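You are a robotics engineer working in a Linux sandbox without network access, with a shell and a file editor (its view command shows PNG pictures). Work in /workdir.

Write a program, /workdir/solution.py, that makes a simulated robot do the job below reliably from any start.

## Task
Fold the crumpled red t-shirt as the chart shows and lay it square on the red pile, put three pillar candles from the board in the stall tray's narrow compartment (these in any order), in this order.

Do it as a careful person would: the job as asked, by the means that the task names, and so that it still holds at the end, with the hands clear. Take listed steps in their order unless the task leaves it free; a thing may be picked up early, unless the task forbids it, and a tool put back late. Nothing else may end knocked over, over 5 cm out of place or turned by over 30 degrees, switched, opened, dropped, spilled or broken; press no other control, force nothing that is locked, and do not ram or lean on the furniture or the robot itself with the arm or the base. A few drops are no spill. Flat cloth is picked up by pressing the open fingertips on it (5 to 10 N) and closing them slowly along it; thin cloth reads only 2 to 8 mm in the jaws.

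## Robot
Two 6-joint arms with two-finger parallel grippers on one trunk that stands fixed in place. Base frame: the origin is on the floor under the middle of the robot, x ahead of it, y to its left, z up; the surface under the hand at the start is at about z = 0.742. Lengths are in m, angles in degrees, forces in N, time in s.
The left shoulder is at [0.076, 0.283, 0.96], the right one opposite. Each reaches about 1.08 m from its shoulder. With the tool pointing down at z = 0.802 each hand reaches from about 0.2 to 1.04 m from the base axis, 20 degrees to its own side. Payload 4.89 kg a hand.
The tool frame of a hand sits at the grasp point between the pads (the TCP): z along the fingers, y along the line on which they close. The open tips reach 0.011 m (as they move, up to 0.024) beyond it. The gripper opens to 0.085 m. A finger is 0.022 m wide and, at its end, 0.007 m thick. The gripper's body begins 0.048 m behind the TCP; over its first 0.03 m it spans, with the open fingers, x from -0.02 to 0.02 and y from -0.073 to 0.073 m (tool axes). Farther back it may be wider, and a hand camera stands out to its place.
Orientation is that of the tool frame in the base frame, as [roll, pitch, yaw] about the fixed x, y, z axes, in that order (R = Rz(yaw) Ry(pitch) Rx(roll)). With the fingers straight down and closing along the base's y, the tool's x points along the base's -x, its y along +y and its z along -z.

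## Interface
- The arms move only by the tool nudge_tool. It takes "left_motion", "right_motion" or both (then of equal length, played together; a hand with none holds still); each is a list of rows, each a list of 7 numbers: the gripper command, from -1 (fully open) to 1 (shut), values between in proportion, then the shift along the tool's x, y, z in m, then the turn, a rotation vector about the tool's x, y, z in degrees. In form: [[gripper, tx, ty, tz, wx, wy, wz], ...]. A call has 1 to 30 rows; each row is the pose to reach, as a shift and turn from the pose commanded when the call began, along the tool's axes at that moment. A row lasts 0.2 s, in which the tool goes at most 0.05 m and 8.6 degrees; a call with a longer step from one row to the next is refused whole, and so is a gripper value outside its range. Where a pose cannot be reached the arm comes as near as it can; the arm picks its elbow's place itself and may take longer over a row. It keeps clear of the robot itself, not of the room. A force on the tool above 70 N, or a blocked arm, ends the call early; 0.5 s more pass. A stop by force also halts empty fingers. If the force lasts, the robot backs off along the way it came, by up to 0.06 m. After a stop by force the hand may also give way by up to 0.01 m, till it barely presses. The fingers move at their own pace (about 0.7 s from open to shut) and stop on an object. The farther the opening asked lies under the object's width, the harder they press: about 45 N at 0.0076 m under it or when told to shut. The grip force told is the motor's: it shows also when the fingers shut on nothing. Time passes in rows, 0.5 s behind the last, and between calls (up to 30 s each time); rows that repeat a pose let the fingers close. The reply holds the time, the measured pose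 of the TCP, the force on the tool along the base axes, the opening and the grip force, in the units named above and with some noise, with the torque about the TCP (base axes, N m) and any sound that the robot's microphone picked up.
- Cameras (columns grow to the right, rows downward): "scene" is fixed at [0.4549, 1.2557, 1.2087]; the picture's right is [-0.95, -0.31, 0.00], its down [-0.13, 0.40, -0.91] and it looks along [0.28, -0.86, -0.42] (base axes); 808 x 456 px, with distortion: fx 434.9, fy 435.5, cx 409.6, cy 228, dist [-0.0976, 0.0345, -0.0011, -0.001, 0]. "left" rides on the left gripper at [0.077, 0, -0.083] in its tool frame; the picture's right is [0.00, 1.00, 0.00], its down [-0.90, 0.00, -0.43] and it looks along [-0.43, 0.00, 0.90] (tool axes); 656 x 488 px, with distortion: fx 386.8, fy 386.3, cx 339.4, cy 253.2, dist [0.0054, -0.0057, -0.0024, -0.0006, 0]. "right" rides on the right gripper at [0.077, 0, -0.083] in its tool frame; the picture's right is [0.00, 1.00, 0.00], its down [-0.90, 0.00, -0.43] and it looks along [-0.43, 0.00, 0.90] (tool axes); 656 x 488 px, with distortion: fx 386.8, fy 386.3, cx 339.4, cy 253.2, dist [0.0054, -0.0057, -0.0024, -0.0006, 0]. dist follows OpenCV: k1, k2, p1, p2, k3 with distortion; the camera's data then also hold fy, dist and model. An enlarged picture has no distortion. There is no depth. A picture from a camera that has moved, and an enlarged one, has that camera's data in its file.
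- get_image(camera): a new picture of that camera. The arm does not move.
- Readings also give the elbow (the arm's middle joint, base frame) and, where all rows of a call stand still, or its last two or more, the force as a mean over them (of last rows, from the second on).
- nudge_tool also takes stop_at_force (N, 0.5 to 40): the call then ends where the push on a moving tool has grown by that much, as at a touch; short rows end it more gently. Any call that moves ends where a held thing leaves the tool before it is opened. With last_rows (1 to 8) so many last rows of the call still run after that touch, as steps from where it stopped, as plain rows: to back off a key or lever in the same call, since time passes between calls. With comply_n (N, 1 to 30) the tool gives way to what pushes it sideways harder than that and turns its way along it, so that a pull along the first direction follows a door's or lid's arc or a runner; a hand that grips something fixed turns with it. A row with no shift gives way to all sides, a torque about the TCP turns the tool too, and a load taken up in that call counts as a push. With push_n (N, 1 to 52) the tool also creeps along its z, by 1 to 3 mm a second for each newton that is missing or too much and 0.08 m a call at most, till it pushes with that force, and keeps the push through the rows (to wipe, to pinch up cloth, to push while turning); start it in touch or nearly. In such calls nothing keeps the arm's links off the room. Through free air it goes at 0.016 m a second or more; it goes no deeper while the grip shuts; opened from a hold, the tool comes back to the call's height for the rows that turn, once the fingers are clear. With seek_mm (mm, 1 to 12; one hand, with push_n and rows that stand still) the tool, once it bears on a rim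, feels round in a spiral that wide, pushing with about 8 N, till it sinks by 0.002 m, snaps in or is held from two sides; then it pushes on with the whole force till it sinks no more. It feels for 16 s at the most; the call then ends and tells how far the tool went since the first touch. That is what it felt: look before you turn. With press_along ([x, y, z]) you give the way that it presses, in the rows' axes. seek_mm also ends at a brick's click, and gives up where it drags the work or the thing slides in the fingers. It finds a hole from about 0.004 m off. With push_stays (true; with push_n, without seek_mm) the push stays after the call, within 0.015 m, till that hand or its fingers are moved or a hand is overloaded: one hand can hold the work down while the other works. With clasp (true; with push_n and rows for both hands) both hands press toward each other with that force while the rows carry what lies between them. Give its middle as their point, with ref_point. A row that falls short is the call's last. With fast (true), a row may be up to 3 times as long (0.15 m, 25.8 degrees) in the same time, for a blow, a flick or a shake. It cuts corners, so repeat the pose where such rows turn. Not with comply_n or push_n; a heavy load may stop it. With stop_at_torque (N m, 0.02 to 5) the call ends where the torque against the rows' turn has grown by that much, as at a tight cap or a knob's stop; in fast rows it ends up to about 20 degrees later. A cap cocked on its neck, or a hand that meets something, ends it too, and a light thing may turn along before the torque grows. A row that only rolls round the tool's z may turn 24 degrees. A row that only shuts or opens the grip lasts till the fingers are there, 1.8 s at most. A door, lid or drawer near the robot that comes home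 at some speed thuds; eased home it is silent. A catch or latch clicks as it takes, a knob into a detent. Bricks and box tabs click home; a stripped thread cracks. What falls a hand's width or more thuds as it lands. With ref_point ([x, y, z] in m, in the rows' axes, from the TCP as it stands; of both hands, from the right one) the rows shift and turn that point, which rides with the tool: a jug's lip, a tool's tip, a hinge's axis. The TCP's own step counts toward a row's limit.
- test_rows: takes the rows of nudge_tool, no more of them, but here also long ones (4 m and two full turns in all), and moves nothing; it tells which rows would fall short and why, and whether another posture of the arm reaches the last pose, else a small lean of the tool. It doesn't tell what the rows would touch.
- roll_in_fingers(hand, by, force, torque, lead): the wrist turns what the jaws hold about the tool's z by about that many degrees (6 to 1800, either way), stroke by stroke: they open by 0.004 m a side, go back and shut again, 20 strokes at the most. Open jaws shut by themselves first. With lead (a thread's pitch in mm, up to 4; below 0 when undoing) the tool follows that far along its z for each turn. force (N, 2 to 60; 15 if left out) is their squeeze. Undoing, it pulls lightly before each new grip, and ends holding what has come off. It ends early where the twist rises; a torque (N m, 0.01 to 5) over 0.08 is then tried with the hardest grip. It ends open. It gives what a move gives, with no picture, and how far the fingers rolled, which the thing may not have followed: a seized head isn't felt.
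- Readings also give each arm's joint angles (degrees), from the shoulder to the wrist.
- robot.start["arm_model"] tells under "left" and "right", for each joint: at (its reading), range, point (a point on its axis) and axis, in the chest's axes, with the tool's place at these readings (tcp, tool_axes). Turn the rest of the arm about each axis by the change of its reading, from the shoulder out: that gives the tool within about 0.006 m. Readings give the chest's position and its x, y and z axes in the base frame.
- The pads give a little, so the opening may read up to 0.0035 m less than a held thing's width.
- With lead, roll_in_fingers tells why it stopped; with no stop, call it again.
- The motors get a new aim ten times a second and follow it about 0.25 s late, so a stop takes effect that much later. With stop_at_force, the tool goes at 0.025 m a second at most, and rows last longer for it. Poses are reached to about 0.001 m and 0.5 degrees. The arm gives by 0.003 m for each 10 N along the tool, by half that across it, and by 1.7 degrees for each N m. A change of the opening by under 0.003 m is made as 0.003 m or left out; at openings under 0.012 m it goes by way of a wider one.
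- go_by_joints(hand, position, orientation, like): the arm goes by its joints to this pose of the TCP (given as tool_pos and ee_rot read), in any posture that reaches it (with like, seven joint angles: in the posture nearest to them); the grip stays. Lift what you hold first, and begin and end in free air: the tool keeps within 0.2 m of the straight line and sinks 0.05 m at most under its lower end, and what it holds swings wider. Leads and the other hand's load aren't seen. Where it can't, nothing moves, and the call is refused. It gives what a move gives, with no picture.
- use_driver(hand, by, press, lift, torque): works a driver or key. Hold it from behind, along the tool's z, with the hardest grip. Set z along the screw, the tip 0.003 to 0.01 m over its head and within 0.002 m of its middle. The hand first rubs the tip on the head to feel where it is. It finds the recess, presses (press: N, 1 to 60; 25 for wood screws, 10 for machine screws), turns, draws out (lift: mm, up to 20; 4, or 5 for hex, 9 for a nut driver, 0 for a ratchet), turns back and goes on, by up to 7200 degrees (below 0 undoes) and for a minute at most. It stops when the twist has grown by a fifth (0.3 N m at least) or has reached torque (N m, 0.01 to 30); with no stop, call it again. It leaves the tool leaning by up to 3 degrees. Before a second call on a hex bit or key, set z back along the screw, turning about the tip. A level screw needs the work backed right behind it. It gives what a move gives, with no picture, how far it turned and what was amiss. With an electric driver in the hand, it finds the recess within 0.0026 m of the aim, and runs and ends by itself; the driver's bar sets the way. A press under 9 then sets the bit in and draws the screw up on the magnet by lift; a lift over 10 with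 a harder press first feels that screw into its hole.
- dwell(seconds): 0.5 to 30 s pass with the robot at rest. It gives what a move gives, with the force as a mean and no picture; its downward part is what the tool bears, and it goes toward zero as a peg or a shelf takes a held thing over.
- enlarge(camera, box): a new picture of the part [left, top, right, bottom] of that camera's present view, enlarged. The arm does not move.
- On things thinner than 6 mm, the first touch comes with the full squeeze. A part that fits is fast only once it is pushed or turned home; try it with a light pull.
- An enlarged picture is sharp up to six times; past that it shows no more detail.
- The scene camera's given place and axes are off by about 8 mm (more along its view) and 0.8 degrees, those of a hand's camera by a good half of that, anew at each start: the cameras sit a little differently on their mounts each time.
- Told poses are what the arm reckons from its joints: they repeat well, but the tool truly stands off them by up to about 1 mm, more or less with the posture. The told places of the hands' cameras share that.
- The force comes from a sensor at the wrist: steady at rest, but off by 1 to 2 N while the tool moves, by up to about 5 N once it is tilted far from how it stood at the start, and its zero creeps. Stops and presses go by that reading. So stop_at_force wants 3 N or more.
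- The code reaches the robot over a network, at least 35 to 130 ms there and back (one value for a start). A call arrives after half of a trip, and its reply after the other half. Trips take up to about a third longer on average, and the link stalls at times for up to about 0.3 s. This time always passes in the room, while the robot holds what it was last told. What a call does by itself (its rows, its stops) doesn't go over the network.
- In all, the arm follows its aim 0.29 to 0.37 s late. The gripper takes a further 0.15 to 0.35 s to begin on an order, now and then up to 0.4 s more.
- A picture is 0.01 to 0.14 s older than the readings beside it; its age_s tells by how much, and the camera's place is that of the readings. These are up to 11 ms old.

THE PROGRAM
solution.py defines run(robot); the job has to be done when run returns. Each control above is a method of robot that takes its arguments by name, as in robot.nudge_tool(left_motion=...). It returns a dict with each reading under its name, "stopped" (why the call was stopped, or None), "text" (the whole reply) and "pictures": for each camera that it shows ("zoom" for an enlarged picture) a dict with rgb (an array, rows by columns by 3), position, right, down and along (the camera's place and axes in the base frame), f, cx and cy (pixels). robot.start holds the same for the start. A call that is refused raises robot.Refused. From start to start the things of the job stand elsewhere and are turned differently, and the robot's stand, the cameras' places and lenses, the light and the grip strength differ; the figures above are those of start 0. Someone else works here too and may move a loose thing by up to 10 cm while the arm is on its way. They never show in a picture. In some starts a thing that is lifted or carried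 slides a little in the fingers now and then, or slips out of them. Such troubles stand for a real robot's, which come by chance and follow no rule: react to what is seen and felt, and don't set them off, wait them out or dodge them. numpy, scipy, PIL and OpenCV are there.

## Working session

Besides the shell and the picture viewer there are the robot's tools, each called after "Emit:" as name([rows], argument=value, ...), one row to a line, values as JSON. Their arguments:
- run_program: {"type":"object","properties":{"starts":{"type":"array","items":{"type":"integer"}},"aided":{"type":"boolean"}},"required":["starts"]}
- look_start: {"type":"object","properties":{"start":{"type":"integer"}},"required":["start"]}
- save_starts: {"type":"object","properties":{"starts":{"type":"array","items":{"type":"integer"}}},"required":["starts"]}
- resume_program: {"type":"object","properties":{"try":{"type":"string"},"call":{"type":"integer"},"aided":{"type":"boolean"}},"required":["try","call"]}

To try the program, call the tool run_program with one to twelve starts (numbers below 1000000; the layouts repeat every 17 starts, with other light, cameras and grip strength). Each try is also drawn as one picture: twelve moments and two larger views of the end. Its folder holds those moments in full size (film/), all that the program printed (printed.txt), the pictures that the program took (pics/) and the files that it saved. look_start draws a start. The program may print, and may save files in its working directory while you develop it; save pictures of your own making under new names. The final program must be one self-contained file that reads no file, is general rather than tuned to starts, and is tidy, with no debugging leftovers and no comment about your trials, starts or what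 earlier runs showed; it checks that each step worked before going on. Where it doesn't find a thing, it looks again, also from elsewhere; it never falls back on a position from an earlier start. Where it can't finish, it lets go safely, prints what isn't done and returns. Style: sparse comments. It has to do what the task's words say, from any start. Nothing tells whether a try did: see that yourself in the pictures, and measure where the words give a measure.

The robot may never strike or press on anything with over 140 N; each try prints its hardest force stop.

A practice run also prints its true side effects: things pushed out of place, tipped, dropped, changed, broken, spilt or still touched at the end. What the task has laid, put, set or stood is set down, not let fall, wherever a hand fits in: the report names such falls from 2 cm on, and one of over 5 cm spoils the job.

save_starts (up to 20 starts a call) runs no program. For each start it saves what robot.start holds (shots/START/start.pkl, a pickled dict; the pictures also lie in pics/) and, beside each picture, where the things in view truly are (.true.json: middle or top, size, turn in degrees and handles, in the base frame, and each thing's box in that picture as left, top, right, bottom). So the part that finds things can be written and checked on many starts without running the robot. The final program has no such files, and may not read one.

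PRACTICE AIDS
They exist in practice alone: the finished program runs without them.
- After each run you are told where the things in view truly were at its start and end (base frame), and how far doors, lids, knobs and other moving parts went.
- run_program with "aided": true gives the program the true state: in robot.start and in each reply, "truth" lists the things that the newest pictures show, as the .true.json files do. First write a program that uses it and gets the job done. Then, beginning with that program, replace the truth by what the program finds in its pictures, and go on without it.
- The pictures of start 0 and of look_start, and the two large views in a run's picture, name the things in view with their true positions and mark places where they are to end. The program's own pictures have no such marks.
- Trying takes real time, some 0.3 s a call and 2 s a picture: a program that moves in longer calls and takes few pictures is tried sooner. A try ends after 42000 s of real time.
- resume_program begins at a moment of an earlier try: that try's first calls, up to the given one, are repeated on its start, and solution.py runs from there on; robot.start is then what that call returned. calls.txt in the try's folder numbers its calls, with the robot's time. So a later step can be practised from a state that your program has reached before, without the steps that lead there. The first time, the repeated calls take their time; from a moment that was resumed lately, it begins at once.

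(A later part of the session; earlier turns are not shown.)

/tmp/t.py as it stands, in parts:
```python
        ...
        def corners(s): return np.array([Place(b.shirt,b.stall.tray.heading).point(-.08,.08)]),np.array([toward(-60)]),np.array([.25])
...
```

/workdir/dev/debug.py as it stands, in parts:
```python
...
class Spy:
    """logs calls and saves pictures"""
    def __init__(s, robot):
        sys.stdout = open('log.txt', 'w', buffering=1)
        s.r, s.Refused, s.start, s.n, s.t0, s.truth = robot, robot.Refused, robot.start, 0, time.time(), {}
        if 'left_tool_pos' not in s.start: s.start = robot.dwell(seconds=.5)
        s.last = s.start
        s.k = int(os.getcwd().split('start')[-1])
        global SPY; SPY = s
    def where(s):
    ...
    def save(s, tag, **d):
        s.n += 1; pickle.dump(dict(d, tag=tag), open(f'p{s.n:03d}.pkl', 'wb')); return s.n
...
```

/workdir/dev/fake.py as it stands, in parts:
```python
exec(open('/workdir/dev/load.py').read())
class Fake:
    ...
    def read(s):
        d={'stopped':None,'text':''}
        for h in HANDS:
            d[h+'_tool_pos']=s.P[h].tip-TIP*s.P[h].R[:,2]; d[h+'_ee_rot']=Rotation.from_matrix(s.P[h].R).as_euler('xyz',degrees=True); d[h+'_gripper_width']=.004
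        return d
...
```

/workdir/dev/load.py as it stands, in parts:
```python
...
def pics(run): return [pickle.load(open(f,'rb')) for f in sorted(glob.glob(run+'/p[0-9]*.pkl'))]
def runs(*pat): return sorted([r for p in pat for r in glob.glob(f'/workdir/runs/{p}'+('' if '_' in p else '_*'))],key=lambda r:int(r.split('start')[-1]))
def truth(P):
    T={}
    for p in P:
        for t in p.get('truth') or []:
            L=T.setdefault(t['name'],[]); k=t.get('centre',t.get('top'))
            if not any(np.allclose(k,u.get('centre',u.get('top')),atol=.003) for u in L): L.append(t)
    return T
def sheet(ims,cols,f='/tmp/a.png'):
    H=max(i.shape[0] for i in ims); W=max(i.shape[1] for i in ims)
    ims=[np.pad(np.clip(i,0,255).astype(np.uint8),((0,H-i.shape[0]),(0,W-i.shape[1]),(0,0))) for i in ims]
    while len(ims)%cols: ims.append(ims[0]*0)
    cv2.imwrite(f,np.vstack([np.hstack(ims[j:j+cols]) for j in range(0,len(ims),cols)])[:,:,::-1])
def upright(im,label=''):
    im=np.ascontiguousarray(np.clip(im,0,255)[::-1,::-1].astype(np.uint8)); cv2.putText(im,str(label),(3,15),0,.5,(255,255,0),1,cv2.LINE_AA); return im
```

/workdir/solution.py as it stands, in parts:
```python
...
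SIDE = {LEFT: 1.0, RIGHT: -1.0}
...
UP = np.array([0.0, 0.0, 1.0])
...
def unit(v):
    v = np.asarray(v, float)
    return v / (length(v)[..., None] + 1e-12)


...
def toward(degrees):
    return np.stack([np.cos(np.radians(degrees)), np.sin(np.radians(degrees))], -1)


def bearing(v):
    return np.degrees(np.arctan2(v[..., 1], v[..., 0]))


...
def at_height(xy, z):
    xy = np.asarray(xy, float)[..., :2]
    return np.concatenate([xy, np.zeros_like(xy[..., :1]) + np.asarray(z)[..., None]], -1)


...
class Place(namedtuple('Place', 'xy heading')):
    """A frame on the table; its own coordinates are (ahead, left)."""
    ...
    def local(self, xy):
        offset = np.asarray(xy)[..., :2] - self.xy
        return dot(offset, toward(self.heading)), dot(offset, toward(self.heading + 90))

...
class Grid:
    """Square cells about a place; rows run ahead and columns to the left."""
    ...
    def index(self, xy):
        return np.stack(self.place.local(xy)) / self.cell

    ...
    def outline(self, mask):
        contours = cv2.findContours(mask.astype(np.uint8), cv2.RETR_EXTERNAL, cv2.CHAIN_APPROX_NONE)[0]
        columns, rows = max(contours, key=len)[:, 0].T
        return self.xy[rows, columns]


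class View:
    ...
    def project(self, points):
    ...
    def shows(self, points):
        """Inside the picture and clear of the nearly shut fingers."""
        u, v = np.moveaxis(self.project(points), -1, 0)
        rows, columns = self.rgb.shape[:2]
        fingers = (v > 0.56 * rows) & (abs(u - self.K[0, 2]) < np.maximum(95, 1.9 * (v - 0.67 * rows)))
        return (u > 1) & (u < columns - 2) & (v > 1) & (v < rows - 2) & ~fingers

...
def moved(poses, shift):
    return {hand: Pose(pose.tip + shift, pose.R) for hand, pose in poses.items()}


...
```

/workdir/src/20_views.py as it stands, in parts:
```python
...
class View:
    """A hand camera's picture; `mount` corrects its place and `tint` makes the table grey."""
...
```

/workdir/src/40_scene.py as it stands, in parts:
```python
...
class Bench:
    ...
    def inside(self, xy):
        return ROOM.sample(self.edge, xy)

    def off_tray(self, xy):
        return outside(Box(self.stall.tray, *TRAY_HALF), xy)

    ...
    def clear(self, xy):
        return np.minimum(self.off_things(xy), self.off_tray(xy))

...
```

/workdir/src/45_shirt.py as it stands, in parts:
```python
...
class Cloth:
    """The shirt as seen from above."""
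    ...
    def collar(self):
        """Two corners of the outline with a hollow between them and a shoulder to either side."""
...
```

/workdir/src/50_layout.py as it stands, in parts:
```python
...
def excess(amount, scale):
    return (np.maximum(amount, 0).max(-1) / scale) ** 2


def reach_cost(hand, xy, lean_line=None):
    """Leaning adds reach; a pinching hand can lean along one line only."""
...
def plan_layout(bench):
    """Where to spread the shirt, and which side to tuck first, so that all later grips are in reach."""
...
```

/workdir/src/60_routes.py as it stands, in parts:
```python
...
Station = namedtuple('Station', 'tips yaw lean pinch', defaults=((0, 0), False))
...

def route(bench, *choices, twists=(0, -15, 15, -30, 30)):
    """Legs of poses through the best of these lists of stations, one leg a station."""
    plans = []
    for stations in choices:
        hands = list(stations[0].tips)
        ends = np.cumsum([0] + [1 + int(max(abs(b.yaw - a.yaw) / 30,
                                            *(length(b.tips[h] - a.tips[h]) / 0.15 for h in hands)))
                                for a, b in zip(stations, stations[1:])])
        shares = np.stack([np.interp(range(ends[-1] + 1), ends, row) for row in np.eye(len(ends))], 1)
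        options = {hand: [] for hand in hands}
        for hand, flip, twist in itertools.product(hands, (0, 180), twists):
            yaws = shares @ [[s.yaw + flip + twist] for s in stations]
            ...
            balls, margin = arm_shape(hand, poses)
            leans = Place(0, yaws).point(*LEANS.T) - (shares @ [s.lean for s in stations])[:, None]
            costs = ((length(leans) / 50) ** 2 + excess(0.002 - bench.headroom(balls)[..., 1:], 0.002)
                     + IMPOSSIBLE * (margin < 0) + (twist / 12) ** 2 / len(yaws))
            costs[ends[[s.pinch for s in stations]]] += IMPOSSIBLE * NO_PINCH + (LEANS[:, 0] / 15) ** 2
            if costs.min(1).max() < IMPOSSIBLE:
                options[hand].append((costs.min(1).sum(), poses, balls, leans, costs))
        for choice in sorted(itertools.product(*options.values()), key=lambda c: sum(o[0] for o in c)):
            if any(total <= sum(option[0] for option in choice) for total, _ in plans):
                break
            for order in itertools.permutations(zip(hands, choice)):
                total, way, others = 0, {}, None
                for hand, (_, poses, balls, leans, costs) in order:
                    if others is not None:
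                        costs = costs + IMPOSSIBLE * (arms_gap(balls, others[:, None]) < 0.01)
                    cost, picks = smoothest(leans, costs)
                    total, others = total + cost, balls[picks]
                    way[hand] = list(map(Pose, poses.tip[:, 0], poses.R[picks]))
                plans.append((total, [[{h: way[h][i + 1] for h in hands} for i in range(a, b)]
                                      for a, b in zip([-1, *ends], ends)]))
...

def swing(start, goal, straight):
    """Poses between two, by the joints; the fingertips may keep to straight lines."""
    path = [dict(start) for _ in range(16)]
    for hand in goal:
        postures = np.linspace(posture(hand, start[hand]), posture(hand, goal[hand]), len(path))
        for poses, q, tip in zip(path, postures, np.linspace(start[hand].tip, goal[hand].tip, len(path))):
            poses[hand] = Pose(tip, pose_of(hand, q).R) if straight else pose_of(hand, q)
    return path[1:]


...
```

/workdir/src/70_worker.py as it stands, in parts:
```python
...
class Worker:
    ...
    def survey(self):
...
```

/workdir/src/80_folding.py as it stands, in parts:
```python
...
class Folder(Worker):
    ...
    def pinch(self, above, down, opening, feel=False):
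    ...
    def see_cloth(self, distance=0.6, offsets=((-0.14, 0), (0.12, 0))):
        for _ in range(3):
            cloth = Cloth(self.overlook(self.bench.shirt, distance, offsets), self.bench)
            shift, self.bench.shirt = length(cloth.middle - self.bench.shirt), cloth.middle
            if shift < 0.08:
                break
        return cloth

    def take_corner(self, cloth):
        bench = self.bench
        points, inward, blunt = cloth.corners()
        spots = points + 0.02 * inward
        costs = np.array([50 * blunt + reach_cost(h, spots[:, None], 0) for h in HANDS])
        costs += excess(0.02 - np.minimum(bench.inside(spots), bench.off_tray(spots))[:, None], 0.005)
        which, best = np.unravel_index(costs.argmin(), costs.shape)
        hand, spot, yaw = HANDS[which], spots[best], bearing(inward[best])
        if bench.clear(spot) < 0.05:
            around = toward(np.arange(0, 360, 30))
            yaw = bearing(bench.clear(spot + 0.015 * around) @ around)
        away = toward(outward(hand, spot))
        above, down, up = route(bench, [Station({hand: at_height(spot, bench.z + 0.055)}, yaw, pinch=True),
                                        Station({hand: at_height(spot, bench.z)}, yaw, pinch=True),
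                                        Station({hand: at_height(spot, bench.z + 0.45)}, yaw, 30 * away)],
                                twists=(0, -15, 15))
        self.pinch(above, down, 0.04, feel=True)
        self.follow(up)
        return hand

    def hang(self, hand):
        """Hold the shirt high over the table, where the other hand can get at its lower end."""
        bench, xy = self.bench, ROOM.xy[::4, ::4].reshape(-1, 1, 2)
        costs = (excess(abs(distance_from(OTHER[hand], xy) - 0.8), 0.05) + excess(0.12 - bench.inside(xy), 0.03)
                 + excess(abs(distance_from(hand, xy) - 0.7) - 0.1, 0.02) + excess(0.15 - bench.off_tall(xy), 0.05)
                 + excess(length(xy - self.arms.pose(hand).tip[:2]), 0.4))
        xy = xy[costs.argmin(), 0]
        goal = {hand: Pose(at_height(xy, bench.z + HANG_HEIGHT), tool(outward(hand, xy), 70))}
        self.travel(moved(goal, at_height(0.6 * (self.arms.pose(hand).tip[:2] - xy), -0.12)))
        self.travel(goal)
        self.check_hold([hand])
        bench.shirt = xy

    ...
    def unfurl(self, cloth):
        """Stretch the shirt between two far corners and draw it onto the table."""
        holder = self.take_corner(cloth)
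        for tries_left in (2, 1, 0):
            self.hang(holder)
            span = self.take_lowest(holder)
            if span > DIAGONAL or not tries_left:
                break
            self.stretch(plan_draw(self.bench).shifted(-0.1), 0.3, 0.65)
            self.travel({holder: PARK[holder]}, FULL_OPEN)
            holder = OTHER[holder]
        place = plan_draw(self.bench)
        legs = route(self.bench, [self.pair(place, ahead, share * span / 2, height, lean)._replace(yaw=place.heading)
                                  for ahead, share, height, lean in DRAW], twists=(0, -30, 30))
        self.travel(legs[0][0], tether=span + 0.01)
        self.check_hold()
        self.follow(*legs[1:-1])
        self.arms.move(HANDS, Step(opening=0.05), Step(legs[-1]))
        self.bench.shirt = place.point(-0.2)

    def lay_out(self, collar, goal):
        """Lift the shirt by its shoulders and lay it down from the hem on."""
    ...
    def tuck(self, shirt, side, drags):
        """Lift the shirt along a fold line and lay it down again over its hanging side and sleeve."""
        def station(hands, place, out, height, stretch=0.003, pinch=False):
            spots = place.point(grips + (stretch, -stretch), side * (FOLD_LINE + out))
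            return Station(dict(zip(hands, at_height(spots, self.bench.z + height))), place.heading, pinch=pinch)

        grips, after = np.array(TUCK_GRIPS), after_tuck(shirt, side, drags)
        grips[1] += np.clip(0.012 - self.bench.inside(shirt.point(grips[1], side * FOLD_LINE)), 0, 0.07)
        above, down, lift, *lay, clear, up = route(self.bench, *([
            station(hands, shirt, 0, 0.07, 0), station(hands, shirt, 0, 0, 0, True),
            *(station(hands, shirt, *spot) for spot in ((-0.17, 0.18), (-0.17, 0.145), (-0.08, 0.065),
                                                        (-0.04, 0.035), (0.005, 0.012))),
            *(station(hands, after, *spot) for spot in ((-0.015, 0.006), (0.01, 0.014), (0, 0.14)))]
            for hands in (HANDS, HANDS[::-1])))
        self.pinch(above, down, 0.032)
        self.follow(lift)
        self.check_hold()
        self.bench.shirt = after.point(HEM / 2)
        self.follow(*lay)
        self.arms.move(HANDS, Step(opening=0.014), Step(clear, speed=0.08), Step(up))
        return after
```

```bash
cd /workdir && python3 - <<'E'
s=open('src/80_folding.py').read()
a=s.index('    def take_corner'); b=s.index('    def hang(')
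s=s[:a]+'''    def take_corner(self, cloth):
        """Pinch up the sharpest corner; beside a rim the fingers close along the rim if they can."""
        bench = self.bench
        points, inward, blunt = cloth.corners()
        spots = points + 0.02 * inward
        side = np.sign(bench.stall.tray.local(cloth.middle)[1])
        costs = np.array([50 * blunt + reach_cost(h, spots[:, None], 0) - side * SIDE[h] for h in HANDS])
        costs += excess(0.02 - np.minimum(bench.inside(spots), bench.off_tray(spots))[:, None], 0.005)
        which, best = np.unravel_index(costs.argmin(), costs.shape)
        hand, spot, way_in = HANDS[which], spots[best], inward[best]
        off_rim = bench.clear(spot)
        if abs(off_rim) < 0.06:
            around = toward(np.arange(0, 360, 30))
            way_in = np.sign(off_rim) * unit(bench.clear(spot + 0.015 * around) @ around)
        choices = []
        for twist in range(-60, 91, 30):
            xy = spot + max(0.028 + 0.02 * abs(toward(twist)[1]) - abs(off_rim), 0) * way_in
            choices.append((abs(twist) / 10, [
                Station({hand: at_height(xy, bench.z + z)}, bearing(way_in) + twist, pinch=z < 0.1)
                for z in (0.06, 0.012, 0.45)]))
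        above, down, up = best_route(bench, choices, [0])
        self.pinch(above, [moved(down[-1], -0.015 * UP)], 0.04, feel=True)
        self.follow(up)
        return hand

'''+s[b:]
s=s.replace("for ahead, share, height, lean in DRAW], twists=(0, -30, 30))","for ahead, share, height, lean in DRAW])")
s=s.replace("= route(self.bench, *([\n","= best_route(self.bench, [(0, [\n").replace("""(0, 0.14)))]
            for hands in (HANDS, HANDS[::-1])))""","""(0, 0.14)))])
            for hands in (HANDS, HANDS[::-1])])""")
open('src/80_folding.py','w').write(s)
s=open('src/60_routes.py').read()
s=s.replace('''def route(bench, *choices, twists=(0, -15, 15, -30, 30)):
    """Legs of poses through the best of these lists of stations, one leg a station."""
    plans = []
    for stations in choices:''','''def best_route(bench, choices, twists=(0, -15, 15, -30, 30)):
    """Legs of poses, one leg a station, for the best of these (penalty, stations)."""
    plans = []
    for penalty, stations in choices:''')
s=s.replace("if any(total <= sum(option[0]","if any(total <= penalty + sum(option[0]").replace("total, way, others = 0, {}, None","total, way, others = penalty, {}, None")
s=s.replace('''def swing(''','''def route(bench, stations):
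    return best_route(bench, [(0, stations)])


def swing(''')
open('src/60_routes.py','w').write(s)
E
cat >> dev/debug.py <<'E'
def film(tag, box=None):
    r = SPY.r.enlarge(camera='scene', box=list(box)) if box else SPY.r.get_image(camera='scene')
    print('film', SPY.save(tag, **next(iter(r['pictures'].values())), truth=r.get('truth'), cam='scene'), tag)
_route = best_route
def best_route(*a, **k):
    legs = _route(*a, **k)
    print('  route', *[f"{h[0]}: yaw {bearing(legs[1][-1][h].R[:,1])-90:.0f} leans {[int(np.degrees(np.arccos(min(1,-l[-1][h].R[2,2])))+.5) for l in legs]}" for h in legs[0][0]])
    return legs
_Cloth = Cloth.__init__
def _cloth(s, views, bench, *a, **k):
    _Cloth(s, views, bench, *a, **k)
    g = Grid(Place(s.middle, 0), .33, .33, .0012); pts = at_height(g.xy, bench.z + .005); im = np.zeros(g.shape + (3,), np.uint8)
    for v in views[::-1]:
        m = v.shows(pts); im[m] = cv2.remap(v.rgb, v.project(pts).astype(np.float32), None, 1)[m]
    c = s.collar(); print('  collar', round(s.misfit, 1), c)
    for P, col, r in [(s.outline[::4], (0, 0, 255), 1)] + ([(np.array(list(c.grips.values())), (0, 255, 0), 3)] if c else []):
        for q in g.index(P).T: cv2.circle(im, (int(q[1]), int(q[0])), r, col, -1)
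    SPY.save('ortho', rgb=im[::-1, ::-1].copy())
Cloth.__init__ = _cloth
def keep(job, name='state', **more):
    pickle.dump(dict(bench=job.bench.__dict__, mounts=job.mounts, tints=job.tints, **more), open(name + '.pkl', 'wb'))
E
cat > dev/build.sh <<'E'
#!/bin/sh
cd /workdir; cat src/*.py dev/debug.py /tmp/exp.py > solution.py; python3 -m py_compile solution.py
E
chmod +x dev/build.sh
cat > /tmp/exp.py <<'E'
def run(robot):
    robot=Spy(robot); f=Folder(robot)
    print(__name__, Place.__module__)
    f.survey(); print('z',f.bench.z, SPY.truth['pillar candle']['foot_top_z'][0]-.009, f.bench.stall)
    L=plan_layout(f.bench); print(L)
    fo=f.follow
    def follow(*legs,**k):
        who=sys._getframe(1).f_code.co_name
        if who in('unfurl','lay_out'): film(who)
        fo(*legs,**k)
    f.follow=follow
    f.unfurl(f.see_cloth(.42,[(-.03,0)]))
    for i in range(2):
        c=f.see_cloth().collar()
        if not c: return
        f.lay_out(c,L.flat)
    f.see_cloth()
E
dev/build.sh
```

```text
(no output)
```

Emit:
run_program(starts=[0,3,14,5], aided=true)

```text
start 0: the program crashed; ended at 83 s after 32 calls; force stops 0; side effects: shop tee is still touched; picture: runs/038_start0/film.png
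truly, at the start (base frame, m): red t-shirt middle [0.846, -0.015, 0.769], its own corners (two of the hem, then the upper outer ends) [[0.81, -0.088, 0.747], [0.754, 0.076, 0.748], [0.88, 0.046, 0.747], [0.856, -0.037, 0.747]], the middle of its top edge [0.882, 0.048, 0.748], 19% lying open; pillar candle middle [0.541, 0.056, 0.789], turned -43.0 degrees; stall tray's narrow compartment top [0.689, 0.737, 0.748], turned -102.0 degrees; pillar candle middle [0.59, 0.109, 0.789], turned -43.0 degrees; pillar candle middle [0.639, 0.161, 0.789], turned -43.0 degrees; board middle [0.583, 0.101, 0.747], turned -43.0 degrees; plastic tray middle [0.825, -0.025, 0.76], turned -98.0 degrees
truly, at the end (base frame, m): red t-shirt middle [0.761, 0.0, 1.295], its own corners (two of the hem, then the upper outer ends) [[0.706, 0.008, 1.296], [0.722, -0.017, 1.525], [0.711, 0.024, 1.214], [0.769, -0.05, 1.071]], the middle of its top edge [0.735, 0.051, 1.129], 11% lying open; pillar candle middle [0.541, 0.056, 0.789], turned -43.0 degrees; stall tray's narrow compartment top [0.689, 0.737, 0.748], turned -102.0 degrees; pillar candle middle [0.59, 0.109, 0.789], turned -43.0 degrees; pillar candle middle [0.639, 0.161, 0.789], turned -43.0 degrees; plastic tray middle [0.825, -0.025, 0.76], turned -98.0 degrees; board middle [0.583, 0.101, 0.747], turned -43.0 degrees
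Traceback (most recent call last):
  File "solution.py", line 1191, in run
    f.unfurl(f.see_cloth(.42,[(-.03,0)]))
    ~~~~~~~~^^^^^^^^^^^^^^^^^^^^^^^^^^^^^
  File "solution.py", line 1067, in unfurl
    span = self.take_lowest(holder)
  File "solution.py", line 1059, in take_lowest
    self.check_hold()
    ~~~~~~~~~~~~~~~^^
  File "solution.py", line 985, in check_hold
    raise Setback('the cloth is not in the fingers')
<run_path>.Setback: the cloth is not in the fingers

start 3: the program crashed; ended at 68 s after 32 calls; force stops 0; side effects: shop tee is still touched; picture: runs/038_start3/film.png
truly, at the start (base frame, m): red t-shirt middle [0.814, -0.25, 0.769], its own corners (two of the hem, then the upper outer ends) [[0.799, -0.33, 0.747], [0.701, -0.188, 0.747], [0.83, -0.183, 0.747], [0.83, -0.269, 0.747]], the middle of its top edge [0.832, -0.18, 0.748], 19% lying open; pillar candle middle [0.458, -0.192, 0.788], turned 88.0 degrees; stall tray's narrow compartment top [0.419, 0.458, 0.748], turned -89.0 degrees; pillar candle middle [0.53, -0.194, 0.788], turned 88.0 degrees; pillar candle middle [0.386, -0.19, 0.788], turned 88.0 degrees; board middle [0.468, -0.192, 0.746], turned 88.0 degrees; plastic tray middle [0.796, -0.266, 0.76], turned -82.0 degrees; folded red t-shirt middle [0.594, 0.46, 0.779], turned -89.0 degrees
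truly, at the end (base frame, m): red t-shirt middle [0.702, -0.108, 1.288], its own corners (two of the hem, then the upper outer ends) [[0.647, -0.089, 1.29], [0.669, -0.11, 1.514], [0.653, -0.085, 1.206], [0.726, -0.161, 1.066]], the middle of its top edge [0.679, -0.08, 1.122], 10% lying open; pillar candle middle [0.458, -0.192, 0.788], turned 88.0 degrees; stall tray's narrow compartment top [0.419, 0.458, 0.748], turned -89.0 degrees; pillar candle middle [0.53, -0.194, 0.788], turned 88.0 degrees; pillar candle middle [0.386, -0.19, 0.788], turned 88.0 degrees; plastic tray middle [0.796, -0.266, 0.76], turned -82.0 degrees; folding chart middle [0.972, 0.158, 0.875], turned -77.0 degrees; board middle [0.468, -0.192, 0.746], turned 88.0 degrees
Traceback (most recent call last):
  File "solution.py", line 1191, in run
    f.unfurl(f.see_cloth(.42,[(-.03,0)]))
    ~~~~~~~~^^^^^^^^^^^^^^^^^^^^^^^^^^^^^
  File "solution.py", line 1070, in unfurl
    self.stretch(plan_draw(self.bench).shifted(-0.1), 0.3, 0.65)
    ^^^^^^^^^^^^
AttributeError: 'Folder' object has no attribute 'stretch'

start 14: the program crashed; ended at 87 s after 34 calls; force stops 0; side effects: shop tee is still touched; picture: runs/038_start14/film.png
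truly, at the start (base frame, m): red t-shirt middle [1.114, -0.529, 0.758], its own corners (two of the hem, then the upper outer ends) [[1.092, -0.607, 0.737], [1.006, -0.457, 0.737], [1.136, -0.464, 0.737], [1.128, -0.549, 0.736]], the middle of its top edge [1.137, -0.461, 0.737], 19% lying open; pillar candle middle [0.81, -0.429, 0.778], turned 173.0 degrees; stall tray's narrow compartment top [0.782, 0.334, 0.737], turned -110.0 degrees; pillar candle middle [0.802, -0.5, 0.778], turned 173.0 degrees; pillar candle middle [0.818, -0.357, 0.778], turned 173.0 degrees
truly, at the end (base frame, m): red t-shirt middle [0.773, -0.023, 1.251], its own corners (two of the hem, then the upper outer ends) [[0.782, -0.021, 1.255], [0.774, -0.028, 1.558], [0.823, -0.009, 1.179], [0.822, -0.005, 1.018]], the middle of its top edge [0.756, -0.104, 1.088], 9% lying open; pillar candle middle [0.81, -0.429, 0.778], turned 173.0 degrees; stall tray's narrow compartment top [0.782, 0.334, 0.737], turned -110.0 degrees; pillar candle middle [0.802, -0.5, 0.778], turned 173.0 degrees; pillar candle middle [0.818, -0.357, 0.778], turned 173.0 degrees; folded red t-shirt middle [0.947, 0.275, 0.769], turned -109.0 degrees; folded red t-shirt middle [0.953, 0.268, 0.748], turned -111.0 degrees; stall tray middle [0.918, 0.286, 0.743], turned -110.0 degrees
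Traceback (most recent call last):
  File "solution.py", line 1191, in run
    f.unfurl(f.see_cloth(.42,[(-.03,0)]))
    ~~~~~~~~^^^^^^^^^^^^^^^^^^^^^^^^^^^^^
  File "solution.py", line 1070, in unfurl
    self.stretch(plan_draw(self.bench).shifted(-0.1), 0.3, 0.65)
    ^^^^^^^^^^^^
AttributeError: 'Folder' object has no attribute 'stretch'

start 5: the program crashed; ended at 76 s after 32 calls; force stops 0; side effects: shop tee is still touched; picture: runs/038_start5/film.png
truly, at the start (base frame, m): red t-shirt middle [0.721, -0.372, 0.762], its own corners (two of the hem, then the upper outer ends) [[0.654, -0.418, 0.741], [0.685, -0.248, 0.741], [0.78, -0.336, 0.741], [0.719, -0.396, 0.741]], the middle of its top edge [0.783, -0.335, 0.741], 19% lying open; pillar candle middle [0.501, -0.076, 0.782], turned 95.0 degrees; stall tray's narrow compartment top [0.994, 0.524, 0.742], turned -141.0 degrees; pillar candle middle [0.573, -0.07, 0.782], turned 95.0 degrees; pillar candle middle [0.429, -0.083, 0.782], turned 95.0 degrees; plastic tray middle [0.697, -0.371, 0.754], turned -127.0 degrees; board middle [0.511, -0.076, 0.74], turned 95.0 degrees
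truly, at the end (base frame, m): red t-shirt middle [0.761, -0.026, 1.281], its own corners (two of the hem, then the upper outer ends) [[0.715, -0.01, 1.277], [0.723, -0.025, 1.51], [0.729, -0.03, 1.199], [0.795, -0.082, 1.055]], the middle of its top edge [0.736, 0.027, 1.117], 10% lying open; pillar candle middle [0.501, -0.076, 0.782], turned 95.0 degrees; stall tray's narrow compartment top [0.994, 0.524, 0.742], turned -141.0 degrees; pillar candle middle [0.573, -0.07, 0.782], turned 95.0 degrees; pillar candle middle [0.429, -0.083, 0.782], turned 95.0 degrees; folding chart middle [1.105, -0.131, 0.868], turned -121.0 degrees; board middle [0.511, -0.076, 0.74], turned 95.0 degrees
Traceback (most recent call last):
  File "solution.py", line 1191, in run
    f.unfurl(f.see_cloth(.42,[(-.03,0)]))
    ~~~~~~~~^^^^^^^^^^^^^^^^^^^^^^^^^^^^^
  File "solution.py", line 1070, in unfurl
    self.stretch(plan_draw(self.bench).shifted(-0.1), 0.3, 0.65)
    ^^^^^^^^^^^^
AttributeError: 'Folder' object has no attribute 'stretch'
```

```bash
cd /workdir; cut -c1-230 runs/038_start3/log.txt | tail -32; grep -h '^z' runs/038*/log.txt | cut -c1-60; ASP=.75 python3 dev/sheet.py 038 4 450 -1 -2
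```

```text
pic 3 left survey {'own_corners': [[0.799, -0.33, 0.747], [0.701, -0.188, 0.747], [0.83, -0.183, 0.747], [0.83, -0.269, 0.747]], 'neck': [0.832, -0.18, 0.748], 'top_z': 0.804}
pic 4 right survey {'own_corners': [[0.799, -0.33, 0.747], [0.701, -0.188, 0.747], [0.83, -0.183, 0.747], [0.83, -0.269, 0.747]], 'neck': [0.832, -0.18, 0.748], 'top_z': 0.804}
  [survey/travel] t=6.7 real=5 l: p=[0.6536, 0.2315, 1.2025] F=[-0.3, -0.2, 1.0] w=0.0851 r: p=[0.6538, -0.2263, 1.2023] F=[-1.4, 0.2, -0.2] w=0.0851
pic 5 left survey {'own_corners': [[0.799, -0.33, 0.747], [0.701, -0.188, 0.747], [0.83, -0.183, 0.747], [0.83, -0.269, 0.747]], 'neck': [0.832, -0.18, 0.748], 'top_z': 0.804}
pic 6 right survey {'own_corners': [[0.799, -0.33, 0.747], [0.701, -0.188, 0.747], [0.83, -0.183, 0.747], [0.83, -0.269, 0.747]], 'neck': [0.832, -0.18, 0.748], 'top_z': 0.804}
  [survey/travel] t=11.3 real=9 l: p=[0.6552, 0.2361, 1.2033] F=[-0.9, -0.6, -0.2] w=0.0851 r: p=[0.6543, -0.2285, 1.2033] F=[-1.2, 0.3, -0.8] w=0.0851
pic 7 left survey {'own_corners': [[0.799, -0.33, 0.747], [0.701, -0.188, 0.747], [0.83, -0.183, 0.747], [0.83, -0.269, 0.747]], 'neck': [0.832, -0.18, 0.748], 'top_z': 0.804}
pic 8 right survey {'own_corners': [[0.799, -0.33, 0.747], [0.701, -0.188, 0.747], [0.83, -0.183, 0.747], [0.83, -0.269, 0.747]], 'neck': [0.832, -0.18, 0.748], 'top_z': 0.804}
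  [survey/touch_table/travel] t=17.9 real=18 l: p=[0.5808, 0.03, 1.0153] F=[0.0, 0.4, -0.1] w=0.0148 r: p=[0.4496, -0.4503, 1.2226] F=[-0.3, -0.1, -0.1] w=0.0144
  [survey/touch_table/follow] t=19.8 real=19 l: p=[0.5796, 0.0295, 0.7912] F=[0.2, 0.2, 0.3] w=0.0148
  [survey/touch_table] t=22.1 real=21 l: p=[0.5805, 0.0305, 0.7666] F=[-0.3, 0.3, 1.4] w=0.0148 stopped in row 9 (left hand): the force on the tool changed by as much as was asked; the commanded pose now lies on the row's line, as
  [survey/touch_table] t=23.6 real=22 l: p=[0.5805, 0.0305, 0.7666] F=[-0.41, 0.3, 2.66] w=0.0148
  [survey/touch_table/follow] t=25.7 real=23 l: p=[0.5802, 0.0297, 1.0152] F=[0.0, 0.2, 0.5] w=0.0148
z 0.742600146216213 0.742 Stall(tray=Place(xy=array([0.562, 0.457]), heading=np.float64(0.09982294366702149)), pile=Box(place=Place(xy=array([0.593, 0.456]), heading=np.float64(2.0586011535213493)), ahead=np.float64(0.111393515810
Layout(cost=np.float64(2.685069463205354), flat=Place(xy=array([0.868, 0.096]), heading=np.float64(7.799275323183835)), tucks=[(-1, array([0.   , 0.018])), (1, array([0.011, 0.   ]))])
  [see_cloth/overlook/travel] t=36.1 real=43 l: p=[0.4496, 0.4487, 1.2242] F=[0.1, -0.2, -0.1] w=0.0851 r: p=[0.8124, -0.2565, 1.0652] F=[-0.8, -0.2, 0.0] w=0.0851
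pic 9 right see_cloth/overlook {'own_corners': [[0.799, -0.33, 0.747], [0.701, -0.188, 0.747], [0.83, -0.183, 0.747], [0.83, -0.269, 0.747]], 'neck': [0.832, -0.18, 0.748], 'top_z': 0.804}
  collar 31.9 None
  route r: yaw -80 leans [0, 0, 0]
  [take_corner/pinch/travel] t=39.6 real=46 l: p=[0.451, 0.4509, 1.2242] F=[0.4, 0.1, 0.0] w=0.0401 r: p=[0.7055, -0.2095, 0.8268] F=[-0.3, -0.5, 0.3] w=0.0401
  [unfurl/take_corner/pinch] t=43.0 real=60 r: p=[0.7044, -0.2098, 0.7711] F=[-0.7, -0.5, 1.4] w=0.0401 stopped in row 13 (right hand): the force on the tool changed by as much as was asked; the commanded pose now lies on the row'
  [unfurl/take_corner/pinch] t=44.3 real=72 r: p=[0.705, -0.2095, 0.7704] F=[-0.82, -0.1, 4.25] w=0.0405
  [unfurl/take_corner/pinch] t=46.0 real=102 r: p=[0.7051, -0.2096, 0.7724] F=[0.53, -0.64, 6.71] w=0.0044
  [take_corner/follow/follow] t=49.1 real=145 r: p=[0.7043, -0.2127, 1.2133] F=[-0.9, -0.6, -0.9] w=0.0044
  [unfurl/hang/travel] t=53.0 real=188 r: p=[0.6743, -0.1781, 1.4307] F=[-1.7, 0.6, -2.7] w=0.004
  [unfurl/hang/travel] t=54.5 real=205 r: p=[0.6604, -0.1106, 1.5511] F=[-1.9, 0.2, -3.3] w=0.004
  [unfurl/take_lowest/travel] t=57.7 real=248 l: p=[0.4721, -0.0328, 1.0471] F=[-0.8, -0.4, 1.1] w=0.0851
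pic 11 left unfurl/take_lowest {'own_corners': [[0.645, -0.094, 1.289], [0.669, -0.11, 1.514], [0.65, -0.085, 1.207], [0.731, -0.139, 1.062]], 'neck': [0.651, -0.064, 1.122], 'top_z': 1.567}
  [unfurl/take_lowest/travel] t=59.6 real=273 l: p=[0.579, 0.0921, 1.0465] F=[-3.6, -0.6, -0.6] w=0.0851
pic 12 left unfurl/take_lowest {'own_corners': [[0.643, -0.094, 1.289], [0.669, -0.11, 1.514], [0.648, -0.085, 1.207], [0.728, -0.137, 1.061]], 'neck': [0.649, -0.062, 1.122], 'top_z': 1.567}
  [unfurl/take_lowest/travel] t=61.6 real=295 l: p=[0.664, 0.0035, 1.1223] F=[-3.6, -0.6, -0.8] w=0.0851
  [unfurl/take_lowest] t=68.3 real=357 l: p=[0.7243, -0.0933, 1.0827] F=[-3.46, -0.33, -0.33] w=0.0011
z 0.7425003655396417 0.742 Stall(tray=Place(xy=array([0.826,
z 0.7317000365540811 0.732 Stall(tray=Place(xy=array([0.917,
z 0.742600146216213 0.742 Stall(tray=Place(xy=array([0.562, 
z 0.737000146216213 0.736 Stall(tray=Place(xy=array([1.081, 
```

View /tmp/a.png

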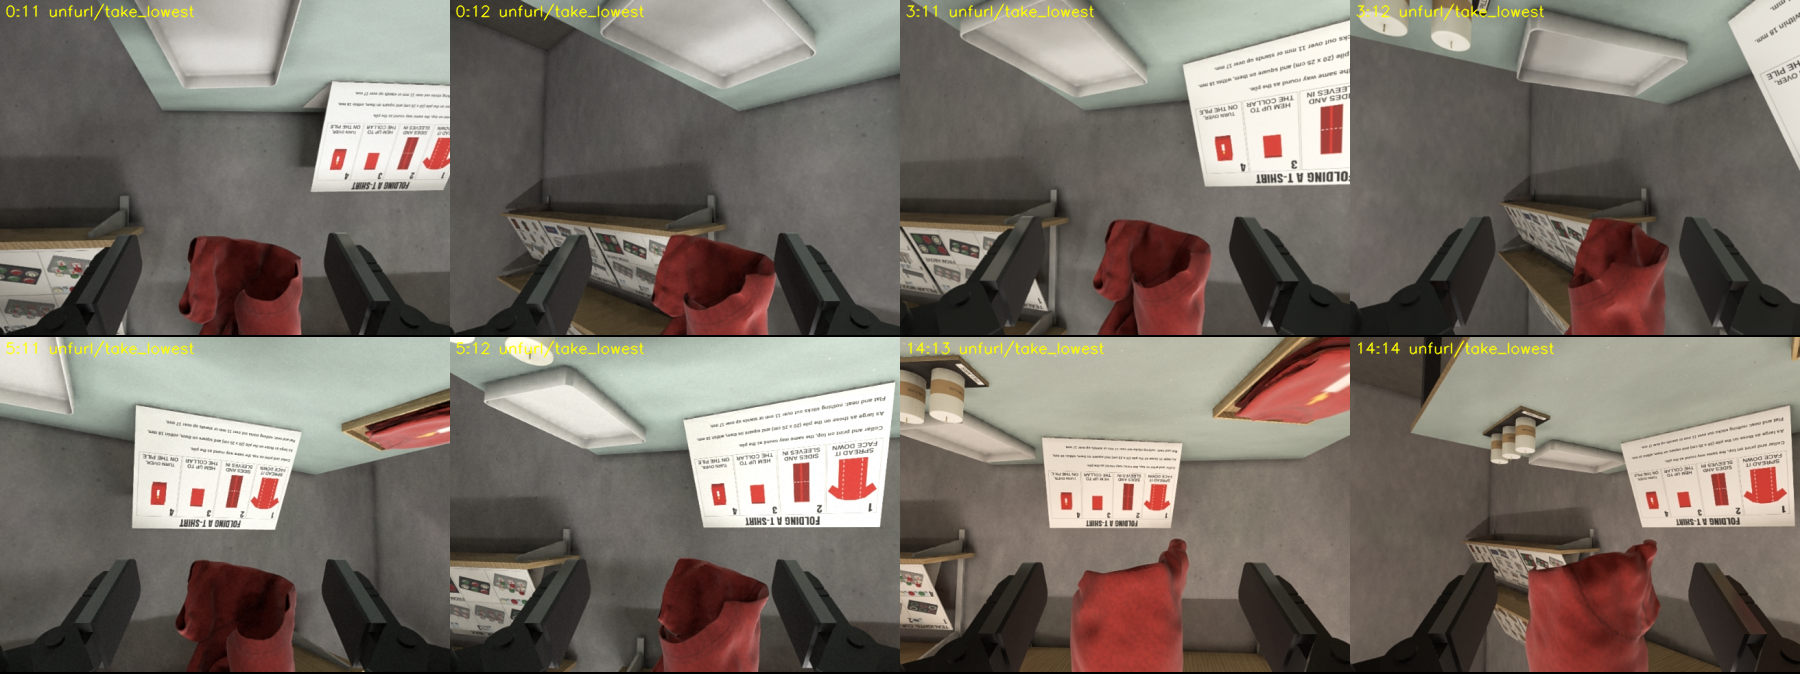

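```bash
cd /workdir && cat > /tmp/t.py <<'E'
exec(open('/workdir/dev/load.py').read())
ims=[]
for run in runs('038')[:]:
    P=pics(run); p=[p for p in P if 'overlook' in p['tag']][-1]; v=View(p); own=np.array(truth([p])['red t-shirt'][0]['own_corners'])
    g=Grid(Place(own[1,:2]+(0,-.03),0),.06,.06,.00027); im=cv2.remap(v.rgb,v.project(at_height(g.xy,own[1,2])).astype(np.float32),None,cv2.INTER_CUBIC)
    l=[l for l in open(run+'/log.txt') if 'take_corner/pinch]' in l][-1]; q=np.array(eval(re.search(r'p=(\[.*?\])',l)[1])); print(l[:140],own[1],[l for l in open(run+'/log.txt') if 'route' in l])
    for x,c in((own[1],(0,255,0)),(q,(255,255,0))): i=g.index(x); cv2.circle(im,(int(i[1]),int(i[0])),4,c,-1)
    ims.append(upright(im,run[-7:]))
for r,i in(('006_start3',0),('006_start37',0),('006_start20',0),('006_start37',2)):
    ims.append(cv2.resize(pics('/workdir/runs/'+r)[i]['rgb'],(445,330)))
sheet(ims,4)
E
python3 /tmp/t.py
```

```text
  [unfurl/take_corner/pinch] t=63.3 real=144 r: p=[0.7516, 0.0562, 0.7727] F=[1.07, 0.72, 6.48] w=0.0039
 [0.754 0.076 0.748] ['  route r: yaw -102 leans [0, 0, 22]\n']
  [unfurl/take_corner/pinch] t=46.0 real=102 r: p=[0.7051, -0.2096, 0.7724] F=[0.53, -0.64, 6.71] w=0.0044
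 [ 0.701 -0.188  0.747] ['  route r: yaw -80 leans [0, 0, 0]\n']
  [unfurl/take_corner/pinch] t=53.4 real=117 r: p=[0.6723, -0.265, 0.7661] F=[1.62, -0.04, 6.25] w=0.004
 [ 0.685 -0.248  0.741] ['  route r: yaw -127 leans [0, 0, 0]\n']
  [unfurl/take_corner/pinch] t=65.4 real=184 r: p=[1.0084, -0.4839, 0.763] F=[-0.86, 0.23, 6.35] w=0.006
 [ 1.006 -0.457  0.737] ['  route r: yaw -237 leans [20, 20, 36]\n']
```

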